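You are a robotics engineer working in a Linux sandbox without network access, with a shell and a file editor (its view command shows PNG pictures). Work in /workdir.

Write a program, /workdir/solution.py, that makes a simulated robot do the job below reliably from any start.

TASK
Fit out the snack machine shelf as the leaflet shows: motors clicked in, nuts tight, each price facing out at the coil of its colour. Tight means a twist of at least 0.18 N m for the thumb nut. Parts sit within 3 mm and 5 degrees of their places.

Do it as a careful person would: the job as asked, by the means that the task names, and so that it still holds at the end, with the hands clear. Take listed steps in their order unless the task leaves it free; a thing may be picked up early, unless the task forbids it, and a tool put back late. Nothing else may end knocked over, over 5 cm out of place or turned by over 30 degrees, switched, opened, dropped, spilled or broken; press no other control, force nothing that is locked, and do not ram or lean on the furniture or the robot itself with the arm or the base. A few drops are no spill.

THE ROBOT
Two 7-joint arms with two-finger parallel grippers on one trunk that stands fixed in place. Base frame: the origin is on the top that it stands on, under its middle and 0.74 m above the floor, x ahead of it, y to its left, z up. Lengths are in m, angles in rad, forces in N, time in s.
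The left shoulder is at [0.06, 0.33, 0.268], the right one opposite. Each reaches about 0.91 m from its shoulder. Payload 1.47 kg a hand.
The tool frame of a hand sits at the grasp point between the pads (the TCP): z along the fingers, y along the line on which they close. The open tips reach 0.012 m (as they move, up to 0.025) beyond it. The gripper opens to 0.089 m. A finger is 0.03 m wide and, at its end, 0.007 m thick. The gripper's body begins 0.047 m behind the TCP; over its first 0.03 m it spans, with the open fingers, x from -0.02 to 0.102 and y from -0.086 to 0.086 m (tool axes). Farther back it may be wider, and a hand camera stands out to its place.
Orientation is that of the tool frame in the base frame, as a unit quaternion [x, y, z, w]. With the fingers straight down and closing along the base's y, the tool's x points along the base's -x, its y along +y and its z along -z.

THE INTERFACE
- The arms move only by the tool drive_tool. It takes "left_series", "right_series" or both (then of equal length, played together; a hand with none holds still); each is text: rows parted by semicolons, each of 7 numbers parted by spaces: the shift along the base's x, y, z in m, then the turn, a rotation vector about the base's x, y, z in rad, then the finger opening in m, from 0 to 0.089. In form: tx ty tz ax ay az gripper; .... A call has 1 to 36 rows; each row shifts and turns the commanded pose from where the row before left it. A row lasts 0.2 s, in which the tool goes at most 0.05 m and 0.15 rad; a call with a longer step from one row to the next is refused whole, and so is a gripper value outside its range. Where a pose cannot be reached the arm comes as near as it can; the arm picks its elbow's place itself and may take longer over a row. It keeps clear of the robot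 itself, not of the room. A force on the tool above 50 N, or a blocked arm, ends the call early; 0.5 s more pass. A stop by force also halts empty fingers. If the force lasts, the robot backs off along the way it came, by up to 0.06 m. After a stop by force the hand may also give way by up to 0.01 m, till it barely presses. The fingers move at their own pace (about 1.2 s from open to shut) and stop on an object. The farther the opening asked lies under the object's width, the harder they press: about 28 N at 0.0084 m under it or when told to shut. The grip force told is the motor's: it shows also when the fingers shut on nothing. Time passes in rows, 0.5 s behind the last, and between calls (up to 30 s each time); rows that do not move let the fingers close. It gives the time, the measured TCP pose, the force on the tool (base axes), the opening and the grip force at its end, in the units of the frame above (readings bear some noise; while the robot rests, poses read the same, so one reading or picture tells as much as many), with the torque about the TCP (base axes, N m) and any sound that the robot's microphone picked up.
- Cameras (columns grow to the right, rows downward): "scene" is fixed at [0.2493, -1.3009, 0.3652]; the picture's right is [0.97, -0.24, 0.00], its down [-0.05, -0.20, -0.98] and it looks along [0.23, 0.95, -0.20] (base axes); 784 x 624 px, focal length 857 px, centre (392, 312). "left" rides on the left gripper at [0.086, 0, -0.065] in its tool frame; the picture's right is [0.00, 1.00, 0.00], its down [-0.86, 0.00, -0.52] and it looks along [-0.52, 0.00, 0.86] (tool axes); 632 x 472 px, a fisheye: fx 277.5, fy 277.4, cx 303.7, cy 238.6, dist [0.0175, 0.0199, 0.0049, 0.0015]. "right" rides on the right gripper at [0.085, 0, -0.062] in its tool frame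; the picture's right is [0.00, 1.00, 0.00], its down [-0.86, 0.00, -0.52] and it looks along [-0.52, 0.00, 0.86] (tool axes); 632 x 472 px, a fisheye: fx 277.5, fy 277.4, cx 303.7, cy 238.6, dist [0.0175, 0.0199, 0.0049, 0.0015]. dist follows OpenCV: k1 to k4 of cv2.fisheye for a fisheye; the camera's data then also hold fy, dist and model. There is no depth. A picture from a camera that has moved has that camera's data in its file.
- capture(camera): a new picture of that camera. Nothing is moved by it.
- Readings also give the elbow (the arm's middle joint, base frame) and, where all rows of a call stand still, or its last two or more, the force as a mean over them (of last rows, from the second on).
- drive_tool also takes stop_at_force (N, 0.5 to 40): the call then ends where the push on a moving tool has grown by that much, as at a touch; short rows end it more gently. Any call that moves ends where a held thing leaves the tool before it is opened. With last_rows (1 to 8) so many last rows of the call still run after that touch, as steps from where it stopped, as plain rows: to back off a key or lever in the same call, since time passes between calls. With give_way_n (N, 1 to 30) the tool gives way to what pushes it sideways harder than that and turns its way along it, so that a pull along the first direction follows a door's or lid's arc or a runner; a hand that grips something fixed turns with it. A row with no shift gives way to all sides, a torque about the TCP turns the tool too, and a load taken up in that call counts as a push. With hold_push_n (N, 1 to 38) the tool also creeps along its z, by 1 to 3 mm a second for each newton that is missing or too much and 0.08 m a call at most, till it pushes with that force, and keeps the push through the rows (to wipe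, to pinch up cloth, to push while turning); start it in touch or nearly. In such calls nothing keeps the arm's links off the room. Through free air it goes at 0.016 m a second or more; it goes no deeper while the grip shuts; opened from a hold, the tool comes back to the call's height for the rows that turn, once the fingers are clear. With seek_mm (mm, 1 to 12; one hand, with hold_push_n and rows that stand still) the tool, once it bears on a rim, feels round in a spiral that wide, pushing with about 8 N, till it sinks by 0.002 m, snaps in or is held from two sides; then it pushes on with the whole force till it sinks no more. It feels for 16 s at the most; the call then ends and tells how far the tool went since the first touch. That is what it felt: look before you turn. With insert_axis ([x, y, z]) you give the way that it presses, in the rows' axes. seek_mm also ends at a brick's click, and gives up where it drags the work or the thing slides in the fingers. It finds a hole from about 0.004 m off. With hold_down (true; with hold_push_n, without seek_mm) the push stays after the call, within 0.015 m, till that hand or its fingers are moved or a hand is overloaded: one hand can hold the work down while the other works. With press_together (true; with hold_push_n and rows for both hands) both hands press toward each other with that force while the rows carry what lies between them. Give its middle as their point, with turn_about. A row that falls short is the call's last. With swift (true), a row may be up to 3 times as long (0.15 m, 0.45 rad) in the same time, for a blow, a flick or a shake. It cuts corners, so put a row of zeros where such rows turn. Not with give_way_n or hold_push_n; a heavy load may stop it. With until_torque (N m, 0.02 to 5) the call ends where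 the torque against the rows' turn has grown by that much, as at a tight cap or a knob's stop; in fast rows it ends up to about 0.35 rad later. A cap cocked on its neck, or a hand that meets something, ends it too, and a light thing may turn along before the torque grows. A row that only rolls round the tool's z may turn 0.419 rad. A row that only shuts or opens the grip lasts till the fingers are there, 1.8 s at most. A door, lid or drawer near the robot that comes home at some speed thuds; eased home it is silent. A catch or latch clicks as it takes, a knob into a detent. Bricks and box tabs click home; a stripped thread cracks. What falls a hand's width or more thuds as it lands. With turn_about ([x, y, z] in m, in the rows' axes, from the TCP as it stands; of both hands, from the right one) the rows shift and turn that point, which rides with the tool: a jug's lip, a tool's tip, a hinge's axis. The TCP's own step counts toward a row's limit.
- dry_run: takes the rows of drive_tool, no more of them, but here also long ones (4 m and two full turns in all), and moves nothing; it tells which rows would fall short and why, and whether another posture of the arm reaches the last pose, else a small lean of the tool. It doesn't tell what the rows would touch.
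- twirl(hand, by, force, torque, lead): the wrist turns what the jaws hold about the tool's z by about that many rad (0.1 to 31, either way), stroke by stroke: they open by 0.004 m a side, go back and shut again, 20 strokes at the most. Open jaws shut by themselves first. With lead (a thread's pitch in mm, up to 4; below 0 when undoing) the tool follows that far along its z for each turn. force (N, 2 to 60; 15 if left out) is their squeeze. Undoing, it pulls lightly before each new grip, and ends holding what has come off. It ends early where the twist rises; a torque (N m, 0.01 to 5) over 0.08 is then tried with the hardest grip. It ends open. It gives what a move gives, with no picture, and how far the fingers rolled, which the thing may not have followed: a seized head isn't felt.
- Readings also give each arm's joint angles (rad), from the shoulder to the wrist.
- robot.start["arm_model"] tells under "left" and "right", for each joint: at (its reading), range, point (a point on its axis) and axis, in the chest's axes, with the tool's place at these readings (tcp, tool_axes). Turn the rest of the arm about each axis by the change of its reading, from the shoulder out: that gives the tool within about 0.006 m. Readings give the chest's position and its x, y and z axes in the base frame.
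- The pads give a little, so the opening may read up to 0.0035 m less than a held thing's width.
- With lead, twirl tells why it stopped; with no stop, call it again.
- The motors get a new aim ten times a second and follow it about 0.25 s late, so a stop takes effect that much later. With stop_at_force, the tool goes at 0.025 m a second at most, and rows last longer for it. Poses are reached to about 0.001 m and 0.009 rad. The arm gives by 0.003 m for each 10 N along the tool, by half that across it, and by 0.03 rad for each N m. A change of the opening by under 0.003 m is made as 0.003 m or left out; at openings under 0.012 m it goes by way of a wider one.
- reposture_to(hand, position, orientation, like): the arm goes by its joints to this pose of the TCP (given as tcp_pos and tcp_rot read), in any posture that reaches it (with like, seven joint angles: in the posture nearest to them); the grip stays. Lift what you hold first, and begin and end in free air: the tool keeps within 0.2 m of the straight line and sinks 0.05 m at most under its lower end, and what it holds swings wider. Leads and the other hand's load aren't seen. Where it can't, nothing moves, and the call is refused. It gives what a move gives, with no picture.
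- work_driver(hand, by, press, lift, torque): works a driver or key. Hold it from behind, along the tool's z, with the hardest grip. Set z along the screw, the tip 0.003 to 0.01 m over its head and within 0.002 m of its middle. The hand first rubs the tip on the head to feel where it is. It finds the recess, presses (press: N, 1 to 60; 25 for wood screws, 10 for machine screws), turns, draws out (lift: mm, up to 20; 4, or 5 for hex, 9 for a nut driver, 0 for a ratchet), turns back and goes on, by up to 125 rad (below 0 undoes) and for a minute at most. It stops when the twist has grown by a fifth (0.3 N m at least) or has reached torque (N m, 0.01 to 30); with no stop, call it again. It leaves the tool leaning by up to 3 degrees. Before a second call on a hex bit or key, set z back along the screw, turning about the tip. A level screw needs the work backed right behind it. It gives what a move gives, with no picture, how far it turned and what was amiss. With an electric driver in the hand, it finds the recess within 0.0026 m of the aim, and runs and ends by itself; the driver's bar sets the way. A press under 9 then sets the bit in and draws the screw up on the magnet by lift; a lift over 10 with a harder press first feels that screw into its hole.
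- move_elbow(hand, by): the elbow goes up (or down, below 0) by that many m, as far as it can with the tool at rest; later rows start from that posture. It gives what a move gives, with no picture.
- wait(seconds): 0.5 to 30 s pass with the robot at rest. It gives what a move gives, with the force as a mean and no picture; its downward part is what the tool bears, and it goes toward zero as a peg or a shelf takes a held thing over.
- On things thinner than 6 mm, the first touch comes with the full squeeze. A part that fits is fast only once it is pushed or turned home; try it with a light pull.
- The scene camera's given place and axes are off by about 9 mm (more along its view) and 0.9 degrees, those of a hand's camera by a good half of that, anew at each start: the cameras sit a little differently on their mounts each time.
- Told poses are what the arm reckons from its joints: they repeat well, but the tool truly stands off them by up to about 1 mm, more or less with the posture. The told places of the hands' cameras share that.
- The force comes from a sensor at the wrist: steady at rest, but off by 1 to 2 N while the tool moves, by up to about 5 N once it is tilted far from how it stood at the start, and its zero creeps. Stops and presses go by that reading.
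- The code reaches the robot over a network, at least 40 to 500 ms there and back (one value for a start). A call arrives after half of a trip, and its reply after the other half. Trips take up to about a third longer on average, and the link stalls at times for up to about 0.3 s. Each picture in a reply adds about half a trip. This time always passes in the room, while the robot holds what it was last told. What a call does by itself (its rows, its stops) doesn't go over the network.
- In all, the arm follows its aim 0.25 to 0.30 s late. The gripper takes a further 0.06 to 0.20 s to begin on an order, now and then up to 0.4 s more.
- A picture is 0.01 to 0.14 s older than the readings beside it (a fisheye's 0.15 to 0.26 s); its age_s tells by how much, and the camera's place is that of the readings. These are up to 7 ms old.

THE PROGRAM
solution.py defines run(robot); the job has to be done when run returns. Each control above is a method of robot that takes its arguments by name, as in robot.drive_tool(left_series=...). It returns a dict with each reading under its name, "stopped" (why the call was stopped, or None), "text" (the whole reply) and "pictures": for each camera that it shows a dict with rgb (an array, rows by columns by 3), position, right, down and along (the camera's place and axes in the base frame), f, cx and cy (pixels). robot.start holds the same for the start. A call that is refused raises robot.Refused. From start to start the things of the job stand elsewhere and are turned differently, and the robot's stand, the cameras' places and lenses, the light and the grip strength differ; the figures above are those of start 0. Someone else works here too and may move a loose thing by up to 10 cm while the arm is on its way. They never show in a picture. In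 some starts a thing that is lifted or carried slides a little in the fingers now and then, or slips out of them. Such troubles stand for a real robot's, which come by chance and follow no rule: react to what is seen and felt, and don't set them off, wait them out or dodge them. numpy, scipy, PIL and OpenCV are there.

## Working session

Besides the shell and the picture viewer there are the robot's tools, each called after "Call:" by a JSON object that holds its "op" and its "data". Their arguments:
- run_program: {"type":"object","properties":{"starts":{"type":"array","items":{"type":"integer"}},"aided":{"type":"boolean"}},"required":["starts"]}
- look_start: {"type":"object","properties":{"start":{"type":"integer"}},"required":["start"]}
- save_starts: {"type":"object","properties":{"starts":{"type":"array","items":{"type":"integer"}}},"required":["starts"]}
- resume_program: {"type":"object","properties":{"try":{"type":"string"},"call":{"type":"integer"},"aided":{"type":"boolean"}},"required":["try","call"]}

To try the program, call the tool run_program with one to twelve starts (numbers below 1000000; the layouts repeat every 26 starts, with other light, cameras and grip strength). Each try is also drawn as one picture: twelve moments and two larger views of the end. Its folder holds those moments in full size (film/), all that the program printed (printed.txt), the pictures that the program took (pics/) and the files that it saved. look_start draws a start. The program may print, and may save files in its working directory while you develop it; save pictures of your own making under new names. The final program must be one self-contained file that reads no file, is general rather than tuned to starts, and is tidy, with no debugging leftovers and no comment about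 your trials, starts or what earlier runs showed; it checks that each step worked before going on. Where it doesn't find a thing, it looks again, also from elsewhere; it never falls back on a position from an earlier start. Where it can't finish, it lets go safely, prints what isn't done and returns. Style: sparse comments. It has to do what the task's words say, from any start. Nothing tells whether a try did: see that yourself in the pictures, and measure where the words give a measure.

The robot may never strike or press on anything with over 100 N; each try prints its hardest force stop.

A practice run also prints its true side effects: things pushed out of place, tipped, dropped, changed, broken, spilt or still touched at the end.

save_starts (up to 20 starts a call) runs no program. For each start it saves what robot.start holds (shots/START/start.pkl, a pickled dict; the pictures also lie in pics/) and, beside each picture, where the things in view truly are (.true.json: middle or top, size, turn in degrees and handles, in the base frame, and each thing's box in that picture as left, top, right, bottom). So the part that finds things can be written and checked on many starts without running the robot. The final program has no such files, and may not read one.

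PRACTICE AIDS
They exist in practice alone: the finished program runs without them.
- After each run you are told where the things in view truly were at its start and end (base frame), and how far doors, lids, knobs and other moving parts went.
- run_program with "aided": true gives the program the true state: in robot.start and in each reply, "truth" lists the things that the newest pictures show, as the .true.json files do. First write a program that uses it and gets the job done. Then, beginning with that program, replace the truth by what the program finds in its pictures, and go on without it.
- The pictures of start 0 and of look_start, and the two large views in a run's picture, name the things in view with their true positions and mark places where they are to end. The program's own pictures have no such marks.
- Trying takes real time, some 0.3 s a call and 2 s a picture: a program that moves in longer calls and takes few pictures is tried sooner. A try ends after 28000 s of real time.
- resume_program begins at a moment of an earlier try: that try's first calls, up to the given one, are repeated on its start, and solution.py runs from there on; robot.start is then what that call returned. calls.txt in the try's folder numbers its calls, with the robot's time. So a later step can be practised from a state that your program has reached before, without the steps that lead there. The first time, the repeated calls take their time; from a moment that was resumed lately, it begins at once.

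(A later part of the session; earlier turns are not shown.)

View /workdir/v/a.png

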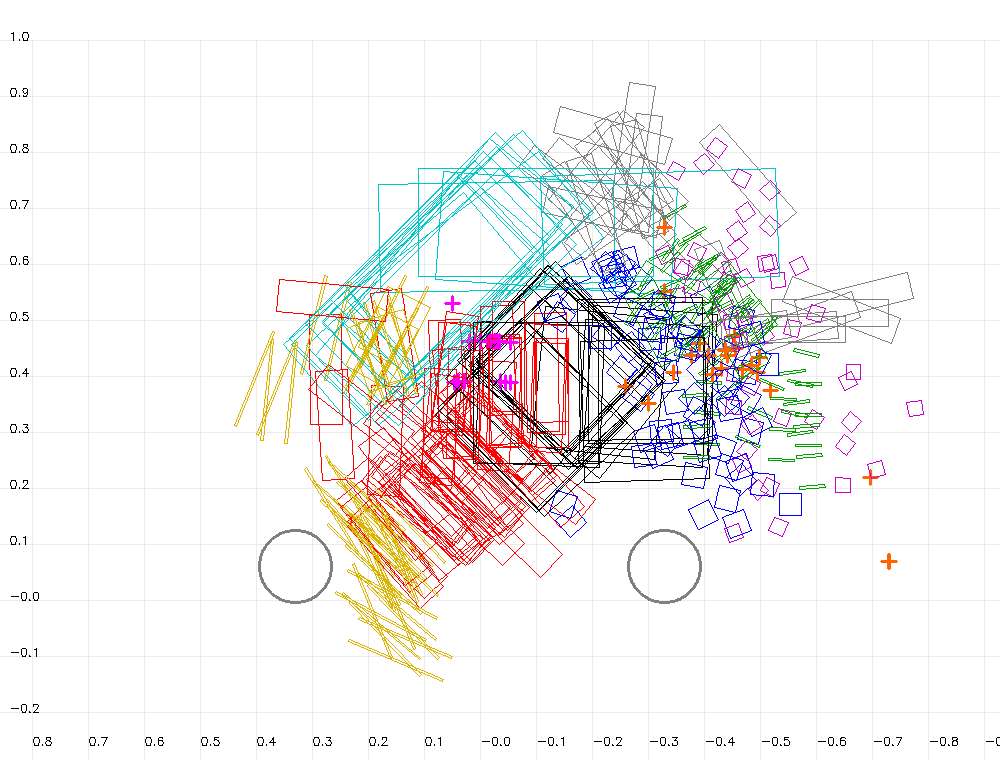

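View /workdir/v/b.png

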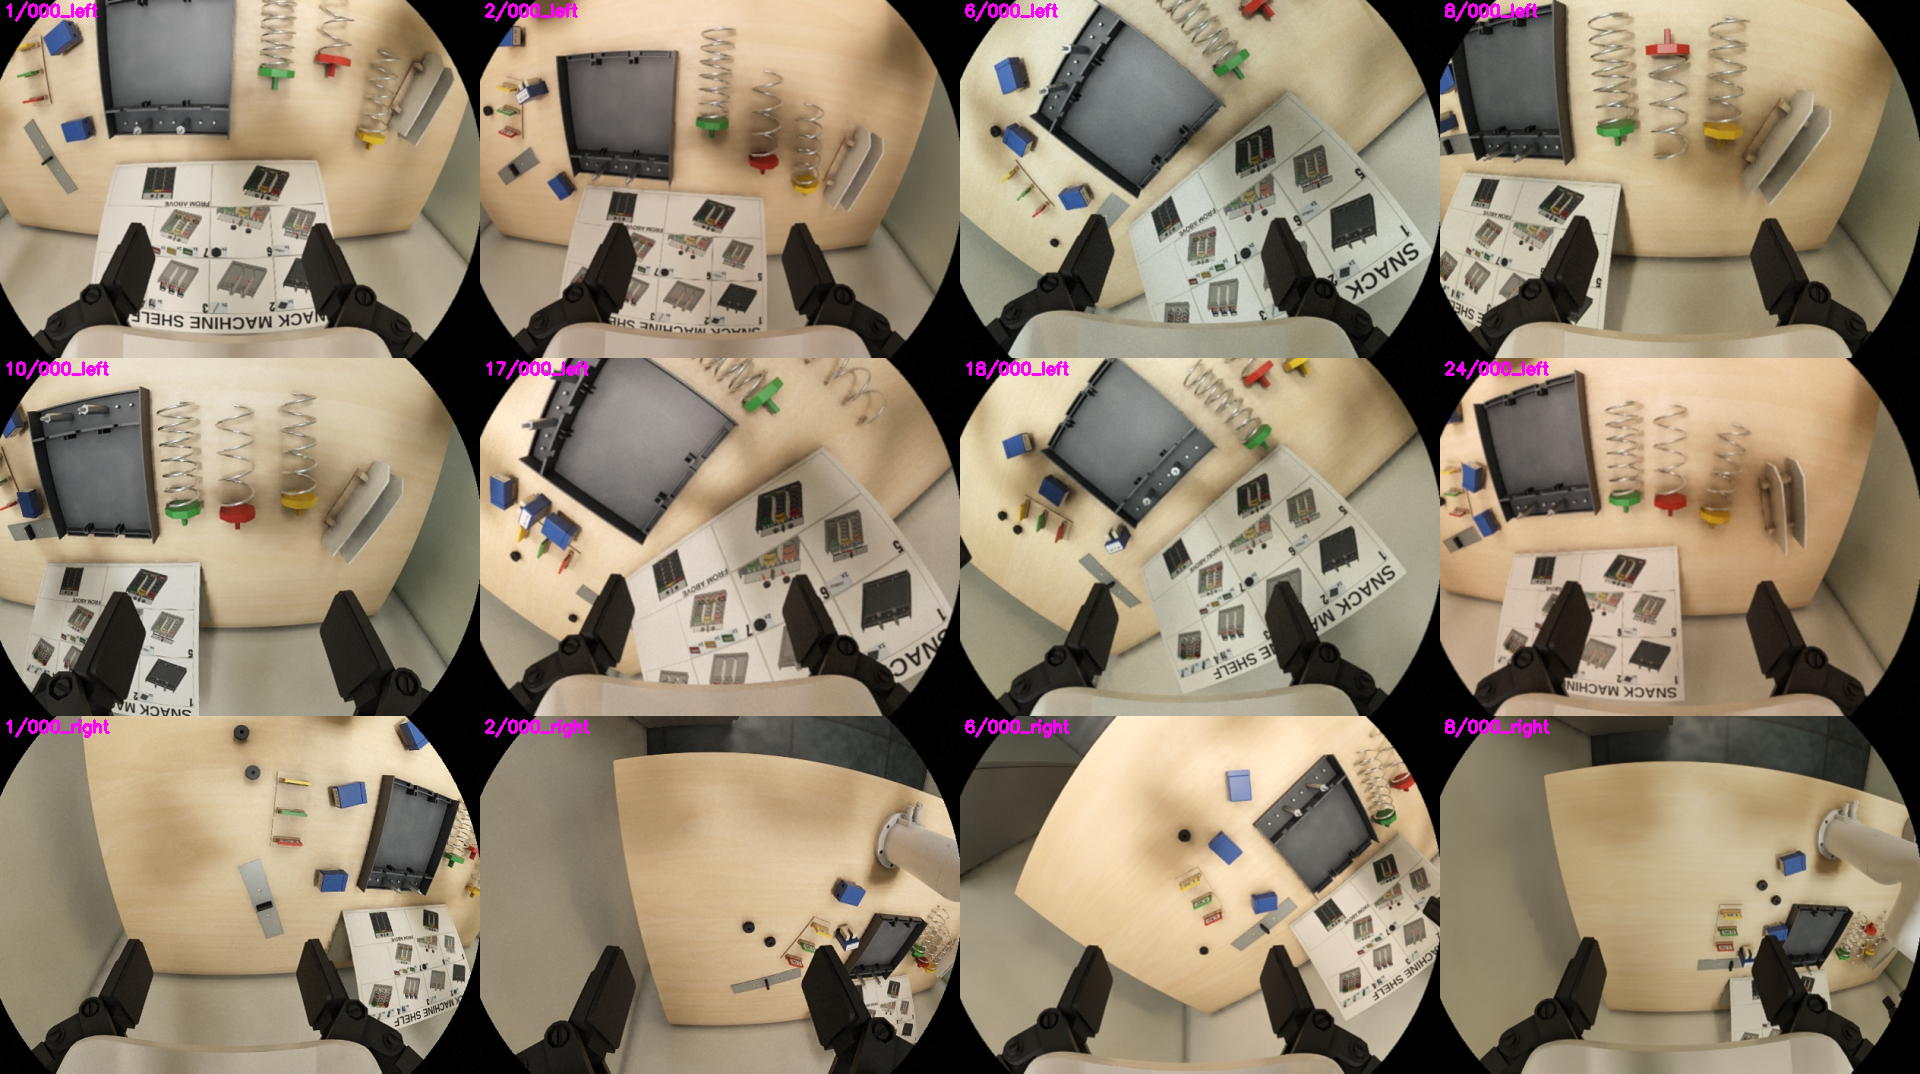

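```bash
cd /workdir; ls; ls dev src runs; cat src/a_math.py src/b_shape.py src/c_kin.py
```

```text
__pycache__
dev
pics
runs
shots
solution.py
src
start0
v
dev:
base.py
build.sh
coilT.pkl
e1.py
e2.py
e3.py
e4.py
e4r.py
e5r.py
kin0.py
lf.py
lf2.py
m1.pkl
m1.py
m2.pkl
m2.py
m3.pkl
m3.py
m4.py
m5.py
m6.py
m7.py
m8.py
m9.py
meas.py
mont.py
ov.py
pk.py
pr.sh
rect.py
sc.py
x0.py
x1.py
x2.py

runs:
002_start1
004_start1
005_start2
006_start8
007_start20
008_start20
009_start20
010_start20
011_start20
012_start20
013_start20

src:
a_math.py
b_shape.py
c_kin.py
"""Fit out the snack machine shelf: dividers, motors, coils, cover, thumb nuts, price tags."""
import itertools

import cv2
import numpy as np
from scipy.spatial import ConvexHull
from scipy.spatial.transform import Rotation

MM = 0.001
X, Y, Z = np.eye(3)


# ---------------------------------------------------------------- frames

def frame(rotation=np.eye(3), origin=(0, 0, 0)):
    T = np.eye(4)
    T[:3, :3] = rotation
    T[:3, 3] = origin
    return T


def shift(x=0.0, y=0.0, z=0.0):
    return frame(origin=(x, y, z))


def turn(axis, angle):
    return frame(Rotation.from_rotvec(np.asarray(axis, float) * angle).as_matrix())


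def twist(v):
    return frame(Rotation.from_rotvec(v[3:]).as_matrix(), v[:3])


def untwist(T):
    return np.r_[T[:3, 3], Rotation.from_matrix(T[:3, :3]).as_rotvec()]


def inv(T):
    return frame(T[:3, :3].T, -T[:3, :3].T @ T[:3, 3])


def carry(T, points):
    return np.asarray(points, float) @ T[:3, :3].T + T[:3, 3]


def moved(T, by):
    return shift(*by) @ T


def unit(v):
    v = np.asarray(v, float)
    return v / np.maximum(np.linalg.norm(v, axis=-1, keepdims=True), 1e-12)


def norm(v):
    return np.linalg.norm(v, axis=-1)


def wrap(angle):
    return (angle + np.pi) % (2 * np.pi) - np.pi


def heading(T):
    return np.arctan2(T[1, 0], T[0, 0])


def planar(x, y, yaw):
    return shift(x, y) @ turn(Z, yaw)


def hanging(position, yaw, lean=0.0):
    """Tool pose with the fingers down; the camera is on the side that yaw points to and rises with lean."""
    return shift(*position) @ turn(Z, yaw) @ turn(X, np.pi) @ turn(Y, lean)


# ---------------------------------------------------------------- shapes

class Solid:
    """A convex body, given by its corners in mm."""

    def __init__(self, corners, colour):
        self.corners, self.colour = np.array(corners, float) * MM, colour
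        hull = ConvexHull(self.corners)
        self.triangles, self.normals = self.corners[hull.simplices], hull.equations[:, :3]
        first = np.unique(np.round(hull.equations, 6) + 0.0, axis=0, return_index=True)[1]
        self.planes = hull.equations[np.sort(first)]
        on = np.abs(self.corners @ self.planes[:, :3].T + self.planes[:, 3]) < 1e-7
        self.edges = [(*np.flatnonzero(on[:, i] & on[:, j])[:2], i, j)
                      for i, j in itertools.combinations(range(len(self.planes)), 2)
                      if (on[:, i] & on[:, j]).sum() > 1]


def box(xs, ys, zs, colour):
    return Solid(list(itertools.product(xs, ys, zs)), colour)


def prism(outline, axis, span, colour):
    return Solid([np.insert(np.array(p, float), axis, s) for s in span for p in outline], colour)


def ring(radius, count, centre=(0, 0), phase=0.0):
    angles = (np.arange(count) + phase) * 2 * np.pi / count
    return np.c_[np.cos(angles), np.sin(angles)] * radius + centre


class Shape:
    """Convex solids and a wire, sampled along their edges and over their faces."""

    def __init__(self, solids, step=3.0, wire=None, wire_radius=0.0):
        self.solids = solids
        self.corners = np.vstack([s.corners for s in solids])
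        self.planes = np.vstack([s.planes for s in solids])
        self.starts = np.cumsum([0] + [len(s.planes) for s in solids[:-1]])
        self.sample_edges(step * MM)
        self.sample_faces(2 * step * MM)
        self.wire = np.zeros((0, 3)) if wire is None else wire * MM
        self.wire_radius = wire_radius * MM
        self.cloud = np.vstack([self.corners, self.points, self.patches, self.wire])
        self.middle = (self.cloud.min(0) + self.cloud.max(0)) / 2
        self.radius = norm(self.cloud - self.middle).max()

    def sample_edges(self, step):
        rows, offset = [], 0
        for s in self.solids:
            for a, b, i, j in s.edges:
                length = norm(s.corners[a] - s.corners[b])
                count = int(round(length / step)) or int(length > 0.9 * MM)
                rows += [[a + offset, b + offset, (k + 0.5) / count, *s.planes[i, :3], *s.planes[j, :3]]
                         for k in range(count)]
            offset += len(s.corners)
        rows = np.array(rows)
        a, b = self.corners[rows[:, 0].astype(int)], self.corners[rows[:, 1].astype(int)]
        points, n1, n2 = a + (b - a) * rows[:, 2:3], rows[:, 3:6], rows[:, 6:9]
        bend = (n1 * n2).sum(1, keepdims=True)
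        out1, out2, e = unit(n2 - bend * n1), unit(n1 - bend * n2), 0.05 * MM
        flush = [self.inside(points + e * (out - n)) & ~self.inside(points + e * (out + n))
                 for out, n in ((out1, n1), (out2, n2))]
        buried = self.inside(points + e * (n1 - out1)) & self.inside(points + e * (n2 - out2))
        keep = ~(flush[0] | flush[1] | buried)
        self.rows, self.points, self.tangents = rows[keep, :3], points[keep], unit(b - a)[keep]
        self.sides, self.sharp = np.stack([n1, n2], 1)[keep], bend[keep, 0] < 0.8

    def sample_faces(self, step):
        random, found = np.random.default_rng(0), []
        for s in self.solids:
            sides = s.triangles[:, 1:] - s.triangles[:, :1]
            areas = norm(np.cross(sides[:, 0], sides[:, 1])) / 2
            count = int(areas.sum() / step ** 2) + 1
            pick = np.searchsorted(np.cumsum(areas), (np.arange(count) + 0.5) / count * areas.sum())
            points = np.einsum('nk,nkd->nd', random.dirichlet((1, 1, 1), count), s.triangles[pick])
            found.append(np.c_[points, s.normals[pick], np.full(count, s.colour)])
        found = np.vstack(found)
        found = found[~self.inside(found[:, :3] + 0.05 * MM * found[:, 3:6])]
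        self.patches, self.patch_normals, self.patch_colours = found[:, :3], found[:, 3:6], found[:, 6].astype(int)

    def gap(self, points):
        """A lower bound of the distance from each point to the solids; negative inside."""
        heights = points @ self.planes[:, :3].T + self.planes[:, 3]
        return np.maximum.reduceat(heights, self.starts, axis=1).min(1)

    def inside(self, points):
        return self.gap(points) < 0

    def hides(self, eye, points, grown=-0.06 * MM):
        near = self.planes[:, :3] @ eye + self.planes[:, 3] - grown
        far = points @ self.planes[:, :3].T + self.planes[:, 3] - grown
        cut = near / np.where(np.abs(near - far) < 1e-12, 1e-12, near - far)
        enter = np.where(near > 0, np.where(far > 0, 2.0, cut), 0.0)
        leave = np.where((near <= 0) & (far > 0), cut, 1.0)
        return (np.maximum.reduceat(enter, self.starts, axis=1) < np.minimum.reduceat(leave, self.starts, axis=1)).any(1)


# ---------------------------------------------------------------- arm kinematics

def spin(axis, angles):
    K = np.cross(np.eye(3), axis)
    return np.eye(3) + np.sin(angles)[:, None, None] * K + (1 - np.cos(angles))[:, None, None] * (K @ K)


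class Chain:
    def __init__(self, model, chest):
        self.at = np.array(model['at'])
        self.range = np.array(model['range'])
        self.points = carry(chest, model['point'])
        self.axes = unit(model['axis']) @ chest[:3, :3].T
        self.tool = chest @ frame(Rotation.from_matrix(np.array(model['tool_axes']).T).as_matrix(), model['tcp'])
        self.shoulder = self.points[0]
        self.sense = np.sign(self.axes[0, 2])

    def forward(self, q):
        q = np.atleast_2d(q) - self.at
        R, t = np.tile(np.eye(3), (len(q), 1, 1)), np.zeros((len(q), 3))
        points, axes = [], []
        for i in range(7):
            points.append(R @ self.points[i] + t)
            axes.append(R @ self.axes[i])
            R = R @ spin(self.axes[i], q[:, i])
            t = points[-1] - R @ self.points[i]
        T = np.tile(np.eye(4), (len(q), 1, 1))
        T[:, :3, :3] = R @ self.tool[:3, :3]
        T[:, :3, 3] = R @ self.tool[:3, 3] + t
        return T, np.stack(points, 1), np.stack(axes, 1)

    def settle(self, goals, q, rounds=30):
        """Newton steps toward the goals with the elbow's swing (third joint) held."""
        q, free = np.array(q, float), [0, 1, 3, 4, 5, 6]
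        for _ in range(rounds):
            T, points, axes = self.forward(q)
            swing = Rotation.from_matrix(goals[:, :3, :3] @ T[:, :3, :3].transpose(0, 2, 1)).as_rotvec()
            error = np.c_[goals[:, :3, 3] - T[:, :3, 3], 0.2 * swing]
            miss = norm(error)
            if miss.max() < 1e-5:
                break
            J = np.concatenate([np.cross(axes, T[:, None, :3, 3] - points), 0.2 * axes], 2)[:, free]
            step = np.linalg.solve(J @ J.transpose(0, 2, 1) + 1e-4 * np.eye(6), J @ error[..., None])[..., 0]
            q[:, free] += step / np.maximum(1, np.abs(step).max(1, keepdims=True) / 0.4)
        return q, miss < 5e-4

    def seeds(self, goals, swing, wrist):
        reach = goals[:, :3, 3] - 0.2 * goals[:, :3, 2] - self.shoulder
        azimuth = np.arctan2(reach[:, 1], reach[:, 0])
        far = np.clip(np.hypot(reach[:, 0], reach[:, 1]), 0.2, 0.75)
        q = np.zeros((len(goals), 7))
        q[:, 0] = self.sense * azimuth - swing * 0.8
        q[:, 1], q[:, 2], q[:, 3] = 2.6 * far - 1.15, swing, 3.4 - 2.6 * far
        q[:, 4], q[:, 5] = wrist, 1.0
        rest = self.forward(q)[0][:, :3, :3].transpose(0, 2, 1) @ goals[:, :3, :3]
        q[:, 6] = self.sense * np.arctan2(rest[:, 1, 0] - rest[:, 0, 1], rest[:, 0, 0] + rest[:, 1, 1])
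        return q

    def room(self, q):
        return np.minimum(q - self.range[:, 0], self.range[:, 1] - q)
```

```bash
cd /workdir; cat dev/e4.py dev/x0.py dev/meas.py dev/build.sh dev/ov.py
```

```text
import pickle
class Dev:
    def __init__(s,robot):
        s.r=robot; s.last=dict(robot.start); st=robot.start if 'arm_model' in robot.start else pickle.load(open('/workdir/shots/20/start.pkl','rb'))
        chest=frame(np.array(st['chest axes']).T,st['chest position'])
        s.ch={h:Chain(st['arm_model'][h],chest) for h in('left','right')}
        s.g={h:(0 if s.last[h+'_grip_force']>5 else min(.089,s.last[h+'_opening'])) for h in s.ch}
    def T(s,h): return frame(Rotation.from_quat(s.last[h+'_tcp_rot']).as_matrix(),s.last[h+'_tcp_pos'])
    def q(s,h): return np.array(s.last[h+'_joint angles'])
    def ik(s,h,G):
        c=s.ch[h]; sw=np.array([0,.4,-.4,.8,-.8,1.2,-1.2]);Gs=np.tile(G,(len(sw),1,1))
        q,ok=c.settle(Gs,c.seeds(Gs,sw,0)); q[:,[0,4,6]]=wrap(q[:,[0,4,6]])
        r=c.room(q).min(1); cost=sw**2+.1*q[:,4]**2+10*np.maximum(0,.4-r)**2+1e3*((r<0)|~ok)
        i=cost.argmin()
        if cost[i]>100: print('no ik',G[:3,3]); return None
        return q[i]
    def rep(s,h,G):
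        q=s.ik(h,G); t0=s.last['time']
        if q is None: return False
        try: d=s.r.reposture_to(hand=h,position=G[:3,3].tolist(),orientation=Rotation.from_matrix(G[:3,:3]).as_quat().tolist(),like=q.tolist())
        except s.r.Refused as e: print('refused',e,q.round(2)); return False
        s.last.update(d); print('rep',h,'%.1fs'%(d['time']-t0),d['stopped'],'q',q.round(2),'dq',(s.q(h)-q).round(2),'err',(untwist(inv(G)@s.T(h))*1000).round(1)); return True
    def rows(s,h,rows,**k):
        d=s.r.drive_tool(**{h+'_series':';'.join(' '.join('%.5f'%v for v in r) for r in rows)},**k); s.last.update(d); s.g[h]=rows[-1][6]; return d
    def go(s,h,G,g=None,**k):
        T=s.T(h); dp=G[:3,3]-T[:3,3]; dr=Rotation.from_matrix(G[:3,:3]@T[:3,:3].T).as_rotvec(); g=s.g[h] if g is None else g
        n=int(max(1,np.ceil(norm(dp)/.03),np.ceil(norm(dr)/.12))); q0=s.q(h)
        d=s.rows(h,[[*dp/n,*dr/n,g]]*n,**k); print('go',h,d['stopped'],'q',s.q(h).round(2),'err',(untwist(inv(G)@s.T(h))*1000).round(1)); return d
    def grip(s,h,g): return s.rows(h,[[0]*6+[g]])
    def cap(s,h,name):
        s.last.update(s.r.wait(seconds=.5)); d=s.r.capture(camera=h)
        pickle.dump(dict(pic=d['pictures'][h],hand=h,truth=d.get('truth'),last={k:v for k,v in s.last.items() if k not in('pictures','arm_model')}),open(name+'.pkl','wb'))
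        return d
MOUNT=frame(np.array([[0,1,0],[-.856,0,-.517],[-.517,0,.856]]).T,(.086,0,-.065))
MOUNT[:3,:3]=Rotation.from_matrix(MOUNT[:3,:3]).as_matrix()
def aim(pt,yaw,lean,dist):
    T=hanging((0,0,0),yaw,lean); C=T@MOUNT
    return moved(T,np.array(pt)-C[:3,2]*dist-C[:3,3])

np.set_printoptions(suppress=True,linewidth=200,precision=2)
def tip(op): return (11.5+np.sqrt(55**2-(op/2-9)**2)-42.04)
def P(x,y,a,z=0): return shift(0,0,z*MM)@planar(x*MM,y*MM,np.radians(a))
def G(x,y,ztip,yaw,op,lean=0): return hanging(np.array([x,y,ztip])*MM,np.radians(yaw),lean)@shift(0,0,-tip(op)*MM)
SH=P(368.53,-100.4,-90.04)
up=lambda T,d:moved(T,(0,0,d*MM))
PARK={'left':hanging((.3,.47,.33),0),'right':hanging((.28,-.55,.33),0)}
class X_(Dev):
    def show(s,h,d,tag=''):
        extra={k:v for k,v in d.items() if not k.startswith(("left","right","chest","stopped")) and k not in('text','pictures','truth','stopped','time')}
        print('  ',tag,'t=%.1f'%d['time'],(d.get("stopped") or "")[:60],"shelf xyz",(carry(inv(SH),d[h+'_tcp_pos'])*1000).round(1),'F',d[h+'_wrist_force'],'M',d[h+'_moment'],'op',d[h+'_opening'],d[h+'_grip_force'],extra)
    def to(s,h,Gl,g=None,step=.03,tag='',**k):
        T=s.T(h); dp=Gl[:3,3]-T[:3,3]; dr=Rotation.from_matrix(Gl[:3,:3]@T[:3,:3].T).as_rotvec(); g=s.g[h] if g is None else g
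        n=int(min(36,max(1,np.ceil(norm(dp)/step),np.ceil(norm(dr)/.1))))
        d=s.rows(h,[[*dp/n,*dr/n,g]]*n,**k); s.show(h,d,tag); return d
    def jaw(s,h,g): d=s.grip(h,g*MM); s.show(h,d,'jaw'); return d
    def truth(s,h,names):
        d=s.r.capture(camera=h)
        for t in d['truth']:
            if any(n in t['name'] for n in names): print('    T',t['name'],t['centre'],'in shelf',(carry(inv(SH),t['centre'])*1000).round(1),t['yaw'],t['tilt'],t['foot_top_z'])
"""dev: joint fit of camera corrections, object poses and dimensions"""
import sys,pickle,glob
exec(open('/workdir/src/a_math.py').read()); exec(open('/workdir/src/b_shape.py').read())
np.set_printoptions(suppress=True,precision=2,linewidth=200)
MOUNT=frame(Rotation.from_matrix(np.array([[0,1,0],[-.856,0,-.517],[-.517,0,.856]]).T).as_matrix(),(.0862,0,-.0652))
def fingers(op):
    o=op*500; S=[]
    for s in(1,-1):
        S.append(box((-17,17),(s*(o-2),s*(o+17)),(-50,28 if op<.07 else 16),0))
        S.append(box((-20,20),(s*(o-8),s*90),(-75,-22),0))
    S.append(box((-30,30),(-90,90),(-120,-48),0))
    return Shape(S,20)
class V:
    def __init__(s,f,mode='cam'):
        D=pickle.load(open(f,'rb'));p=D['pic'];s.p=p;s.name=f.split('/')[-1][:-4];L=D['last']
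        s.hand=D.get('hand') or min(('left','right'),key=lambda h:norm(np.array(L[h+'_tcp_pos'])-p['position']))
        s.key=f.split('/')[-2]+s.hand;s.L=L
        s.told=frame(Rotation.from_matrix(np.c_[p['right'],p['down'],p['along']]).as_matrix(),p['position'])
        s.tool=frame((s.told@inv(MOUNT))[:3,:3],L[s.hand+'_tcp_pos'])
        if mode=='tcp': s.told=s.tool@MOUNT
        s.im=cv2.GaussianBlur(p['rgb'].astype('f4'),(0,0),.6); s.op=L[s.hand+'_opening']; s.fing=fingers(s.op); s.truth=D['truth']
        s.noise=np.zeros(6)
    def proj(s,P):
        p=s.p;r=np.hypot(P[:,0],P[:,1]);t=np.arctan2(r,P[:,2]);k=p['dist'];q=t*t
        f=t*(1+q*(k[0]+q*(k[1]+q*(k[2]+q*k[3]))))/np.maximum(r,1e-9)
        return np.c_[p['f']*P[:,0]*f+p['cx'],p['fy']*P[:,1]*f+p['cy']]
def visible(v,sh,C,mask=True,occ=()):
    eye=inv(C)[:3,3]; face=np.einsum('nkd,nd->nk',sh.sides,unit(eye-sh.points))>0.02
    ok=np.where(sh.sharp,face.any(1),face.sum(1)==1); i=np.flatnonzero(ok)
    i=i[~sh.hides(eye,sh.points[i])]
    P=carry(C,sh.points[i]);u=v.proj(P)
    k=(u[:,0]>6)&(u[:,0]<625)&(u[:,1]>6)&(u[:,1]<465)&(np.hypot(u[:,0]-304,u[:,1]-238)<300)
    if mask: k&=~v.fing.hides(MOUNT[:3,3],carry(MOUNT,P))
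    for o,Co in occ: k&=~o.hides(inv(Co)[:3,3],carry(inv(Co),P))
    return i[k],face.sum(1)[i[k]]==1
def search(v,u,t,reach):
    n=np.c_[-t[:,1],t[:,0]]; d=np.arange(-reach-1,reach+1.01,.5); pr=0
    for a in(-1.2,0,1.2):
        g=(u+a*t)[:,None]+d[:,None]*n[:,None]
        pr=pr+cv2.remap(v.im,g[...,0].astype('f4'),g[...,1].astype('f4'),cv2.INTER_CUBIC)/3
    m=norm(pr[:,2:]-pr[:,:-2]); d=d[1:-1]; lev=pr[:,1:-1].mean(2)
    pk=(m[:,1:-1]>=m[:,2:])&(m[:,1:-1]>m[:,:-2])
    sc=np.where(pk,np.sqrt(m[:,1:-1])*np.exp(-.5*(d[1:-1]/(.8*reach))**2),0); j=sc.argmax(1)+1; r=np.arange(len(u))
    a,b,c=m[r,j-1],m[r,j],m[r,j+1]
    off=d[j]+.25*(a-c)/np.minimum(a-2*b+c,-1e-6)
    w=np.clip((b-4)/14,0,1)*(sc.max(1)>0)
    return n,np.where(w>0,off,0),w
CORR={}
def cam(v): return v.told@twist(CORR.setdefault(v.key,np.zeros(6)))@twist(v.noise)
def solve(items,dims,free,reaches,cal=True,nz=(.3e-3,1e-3),verbose=True,prior=5.):
    """items: dicts with make(dims)->Shape, T, views, dof (6 sigmas), optional held"""
    views=list({id(v):v for it in items for v in it['views']}.values()); keys=sorted({v.key for v in views}); d0=dict(dims)
    for reach in reaches:
        N=len(free)+6*(len(items)+len(keys)+len(views)); rowsJ=[];R=[];W=[];who=[]
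        cache={}
        for a,it in enumerate(items):
            if it['make'] not in cache:
                sh=it['make'](dims); dC=[]
                for f in free:
                    d2=dict(dims);d2[f]+=.01;dC.append((it['make'](d2,True)-sh.corners)/.01)
                cache[it['make']]=sh,np.array(dC).reshape(len(free),len(sh.corners),3)
            sh,dC=cache[it['make']]; ia,ib,tt=sh.rows[:,0].astype(int),sh.rows[:,1].astype(int),sh.rows[:,2:3]
            dP=dC[:,ia]*(1-tt)+dC[:,ib]*tt
            for v in it['views']:
                C=inv(cam(v))@(it['T'] if 'held' not in it else it['held'](v)@it['T']); i,sil=visible(v,sh,C,it.get('mask',True))
                if it.get('sil'): i=i[sil]
                if 'only' in it: i=i[it['only'](sh,i)]
                if not len(i): continue
                P=carry(C,sh.points[i]);u=v.proj(P);t=unit(v.proj(P+1e-4*sh.tangents[i]@C[:3,:3].T)-u)
                n,off,w=search(v,u,t,reach)
                g=np.stack([((v.proj(P+1e-5*e)-u)*n).sum(1)/1e-5 for e in np.eye(3)],1); go=g@C[:3,:3]
                J=np.zeros((len(i),N)); J[:,:len(free)]=np.einsum('fnd,nd->nf',dP[:,i],go)
                o=len(free)+6*a; J[:,o:o+6]=np.c_[go,np.cross(sh.points[i],go)]
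                Jc=-np.c_[g,np.cross(P,g)]
                o=len(free)+6*(len(items)+keys.index(v.key)); J[:,o:o+6]=Jc
                if 'held' not in it or it.get('noisy'): o=len(free)+6*(len(items)+len(keys)+views.index(v)); J[:,o:o+6]=Jc
                rowsJ.append(J);R.append(off);W.append(w);who+=[v.name]*len(i)
        J=np.vstack(rowsJ);R=np.concatenate(R);W=np.concatenate(W)
        sig=np.r_[[prior]*len(free),*[np.maximum(it['dof'],1e-8) for it in items],*[[.01]*3+[.02]*3 if cal else [1e-8]*6]*len(keys),*[[nz[0]]*3+[nz[1]]*3]*len(views)]
        x0=np.r_[[dims[f]-d0[f] for f in free],np.zeros(6*len(items)),*[CORR[k]*cal for k in keys],*[v.noise for v in views]]
        x=np.zeros(N)
        for k in range(6):
            r=R-J@x; c=max(.5,reach*.5*.75**k); w=W/(1+(r/c)**2)**2/2
            H=(J*w[:,None]).T@J+np.diag(sig**-2.); x=np.linalg.solve(H,(J*w[:,None]).T@R-x0*sig**-2.)
        for a,f in enumerate(free): dims[f]+=x[a]
        y=x[len(free):].reshape(-1,6)
        for a,it in enumerate(items): it['T']=it['T']@twist(y[a])
        for a,k in enumerate(keys): CORR[k]=CORR[k]+y[len(items)+a]
        for a,v in enumerate(views): v.noise=v.noise+y[len(items)+len(keys)+a]
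    r=R-J@x; sd=np.sqrt(np.diag(np.linalg.inv(H)))
    if verbose:
        print('n',len(r),'strong',(W>.5).mean().round(2),'median |r|',np.median(abs(r[W>.5])).round(3),'inl',(abs(r[W>.5])<.6).mean().round(2))
        print(' '.join('%s=%.2f(%.2f)'%(f,dims[f],sd[a]) for a,f in enumerate(free)))
        for k in keys: print(k,CORR[k]*1000)
        print('noise rms',np.sqrt(np.mean([v.noise**2 for v in views],0))*1000)
def overlay(v,items,dims,zoom=3,size=(600,450),centre=None,gam=.6):
    U=[]
    for it in items:
        if v not in it['views']: continue
        sh=it['make'](dims);C=inv(cam(v))@(it['T'] if 'held' not in it else it['held'](v)@it['T']); i,_=visible(v,sh,C,it.get('mask',True)); U.append(v.proj(carry(C,sh.points[i])))
        if len(sh.wire): U.append(v.proj(carry(C,sh.wire)))
        if centre is not None and len(centre)==3: centre=v.proj(carry(C,[np.array(centre)*MM]))[0]
    U=np.vstack(U); c=U.mean(0) if centre is None else np.array(centre)
    M=np.array([[-zoom,0,size[0]/2+zoom*c[0]],[0,-zoom,size[1]/2+zoom*c[1]]])
    im=cv2.warpAffine(v.p['rgb'][...,::-1],M,size,flags=cv2.INTER_CUBIC); im=(255*(im/255.)**gam).astype('u1')
    for p in U@M[:,:2].T+M[:,2]: cv2.circle(im,(int(p[0]*16),int(p[1]*16)),14,(0,0,255),-1,cv2.LINE_AA,4)
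    cv2.putText(im,v.name,(4,16),0,.55,(255,0,255),2)
    return im
def tile(L,cols,out):
    L=list(L)
    while len(L)%cols: L.append(L[0]*0)
    cv2.imwrite(out,np.vstack([np.hstack(L[i:i+cols]) for i in range(0,len(L),cols)]))
class Lazy:
    def __init__(s,c,col=0): s.corners=np.array(c,float)*MM
def maker(fn,step=3.):
    def make(d,corners=False):
        if corners:
            global Solid
            K=Solid; Solid=Lazy
            try: return np.vstack([s.corners for s in fn(type('D',(),d))])
            finally: Solid=K
        return Shape(fn(type('D',(),d)),step)
    return make
def truthT(v,name,k=0):
    t=[t for t in v.truth if name in t['name']][k]; return planar(*t['centre'][:2],np.radians(t['yaw']))
def rect(v,T,xr,yr,sc,gam=.6,grid=10,label=''):
    U,W=np.meshgrid(np.arange(xr[0],xr[1],1/sc),np.arange(yr[1],yr[0],-1/sc))
    u=v.proj(carry(inv(cam(v))@T,np.dstack([U,W,0*U]).reshape(-1,3)*MM)).reshape(*U.shape,2).astype('f4')
    im=cv2.remap(v.p['rgb'][...,::-1],u[...,0],u[...,1],cv2.INTER_CUBIC)
    im=(255*(im/255.)**gam).astype('u1')
    for x in range(int(np.ceil(xr[0]/grid))*grid,int(xr[1]),grid):
        cv2.putText(im,str(x),(int((x-xr[0])*sc)-10,im.shape[0]-3),0,.35,(0,255,255),1)
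        for y in range(int(np.ceil(yr[0]/grid))*grid,int(yr[1]),grid):
            cv2.circle(im,(int((x-xr[0])*sc),int((yr[1]-y)*sc)),1,(0,0,255),-1)
            cv2.putText(im,str(y),(0,int((yr[1]-y)*sc)+4),0,.35,(0,255,255),1)
    cv2.putText(im,v.name+label,(30,16),0,.55,(255,0,255),2)
    return im
XZ=frame(np.array([[1,0,0],[0,0,-1],[0,1,0]]))  # picture plane x,z
YZ=frame(np.array([[0,0,1],[1,0,0],[0,1,0]]))
#!/bin/bash
cd /workdir; cat "$@" > solution.py; python3 -m py_compile solution.py
import json,pickle,numpy as np,cv2,glob
def things(s):
    out={}
    L=[]
    for c in ['scene','left','right']:
        for t in json.load(open(f'shots/{s}/pics/000_{c}.true.json'))['things']:
            k=(t['name'],tuple(t['centre']))
            if k not in out: out[k]=t; L.append(t)
    return L
if __name__=='__main__':
  tiles=[]
  for s in range(26):
    d=pickle.load(open(f'shots/{s}/start.pkl','rb'))
    im=np.full((400,480,3),255,np.uint8)
    P=lambda x,y:(int(240-y*280),int(330-x*280))
    for t in things(s):
        c=np.array(t['centre'][:2]);a=np.radians(t['yaw']);sx,sy=t['size'][:2]
        if t['tilt']==90: sy=t['size'][2]
        R=np.array([[np.cos(a),-np.sin(a)],[np.sin(a),np.cos(a)]])
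        pts=np.array([P(*(c+R@np.array([i*sx/2,j*sy/2]))) for i,j in[(-1,-1),(1,-1),(1,1),(-1,1)]])
        n=t['name'];col=(0,0,255) if 'red' in n else (0,200,230) if 'yellow' in n else (0,160,0) if 'green' in n else (255,0,0) if n=='coil motor' else (0,0,0)
        cv2.polylines(im,[pts],True,col,2 if (n=='coil motor' and t['tilt']==0) else 1)
        cv2.line(im,P(*c),P(*(c+R@np.array([0,sy/2]))),col,1)
    for y in(.33,-.33): cv2.circle(im,P(.06,y),17,(128,128,128),2)
    for h in('left','right'): cv2.drawMarker(im,P(*d[h+'_tcp_pos'][:2]),(255,0,255),cv2.MARKER_CROSS,10)
    cv2.putText(im,str(s),(5,25),0,.8,(0,0,0),2)
    cv2.rectangle(im,(0,0),(479,399),(0,0,0),1)
    tiles.append(im)
    T=things(s)
    sh=[t for t in T if 'shelf' in t['name']][0]
    print(s,len(T),sh['centre'],sh['yaw'],[ (t['tilt'],t['yaw']) for t in T if t['name']=='coil motor'],d['pictures']['scene']['position'],d['left_tcp_pos'],d['right_tcp_pos'])
  tiles+= [np.full((400,480,3),255,np.uint8)]*(32-26)
  for k in range(3):
    T=tiles[k*9:k*9+9]
    cv2.imwrite(f'v/ov{k}.png',np.vstack([np.hstack(T[i*3:i*3+3]) for i in range(3)]))
```

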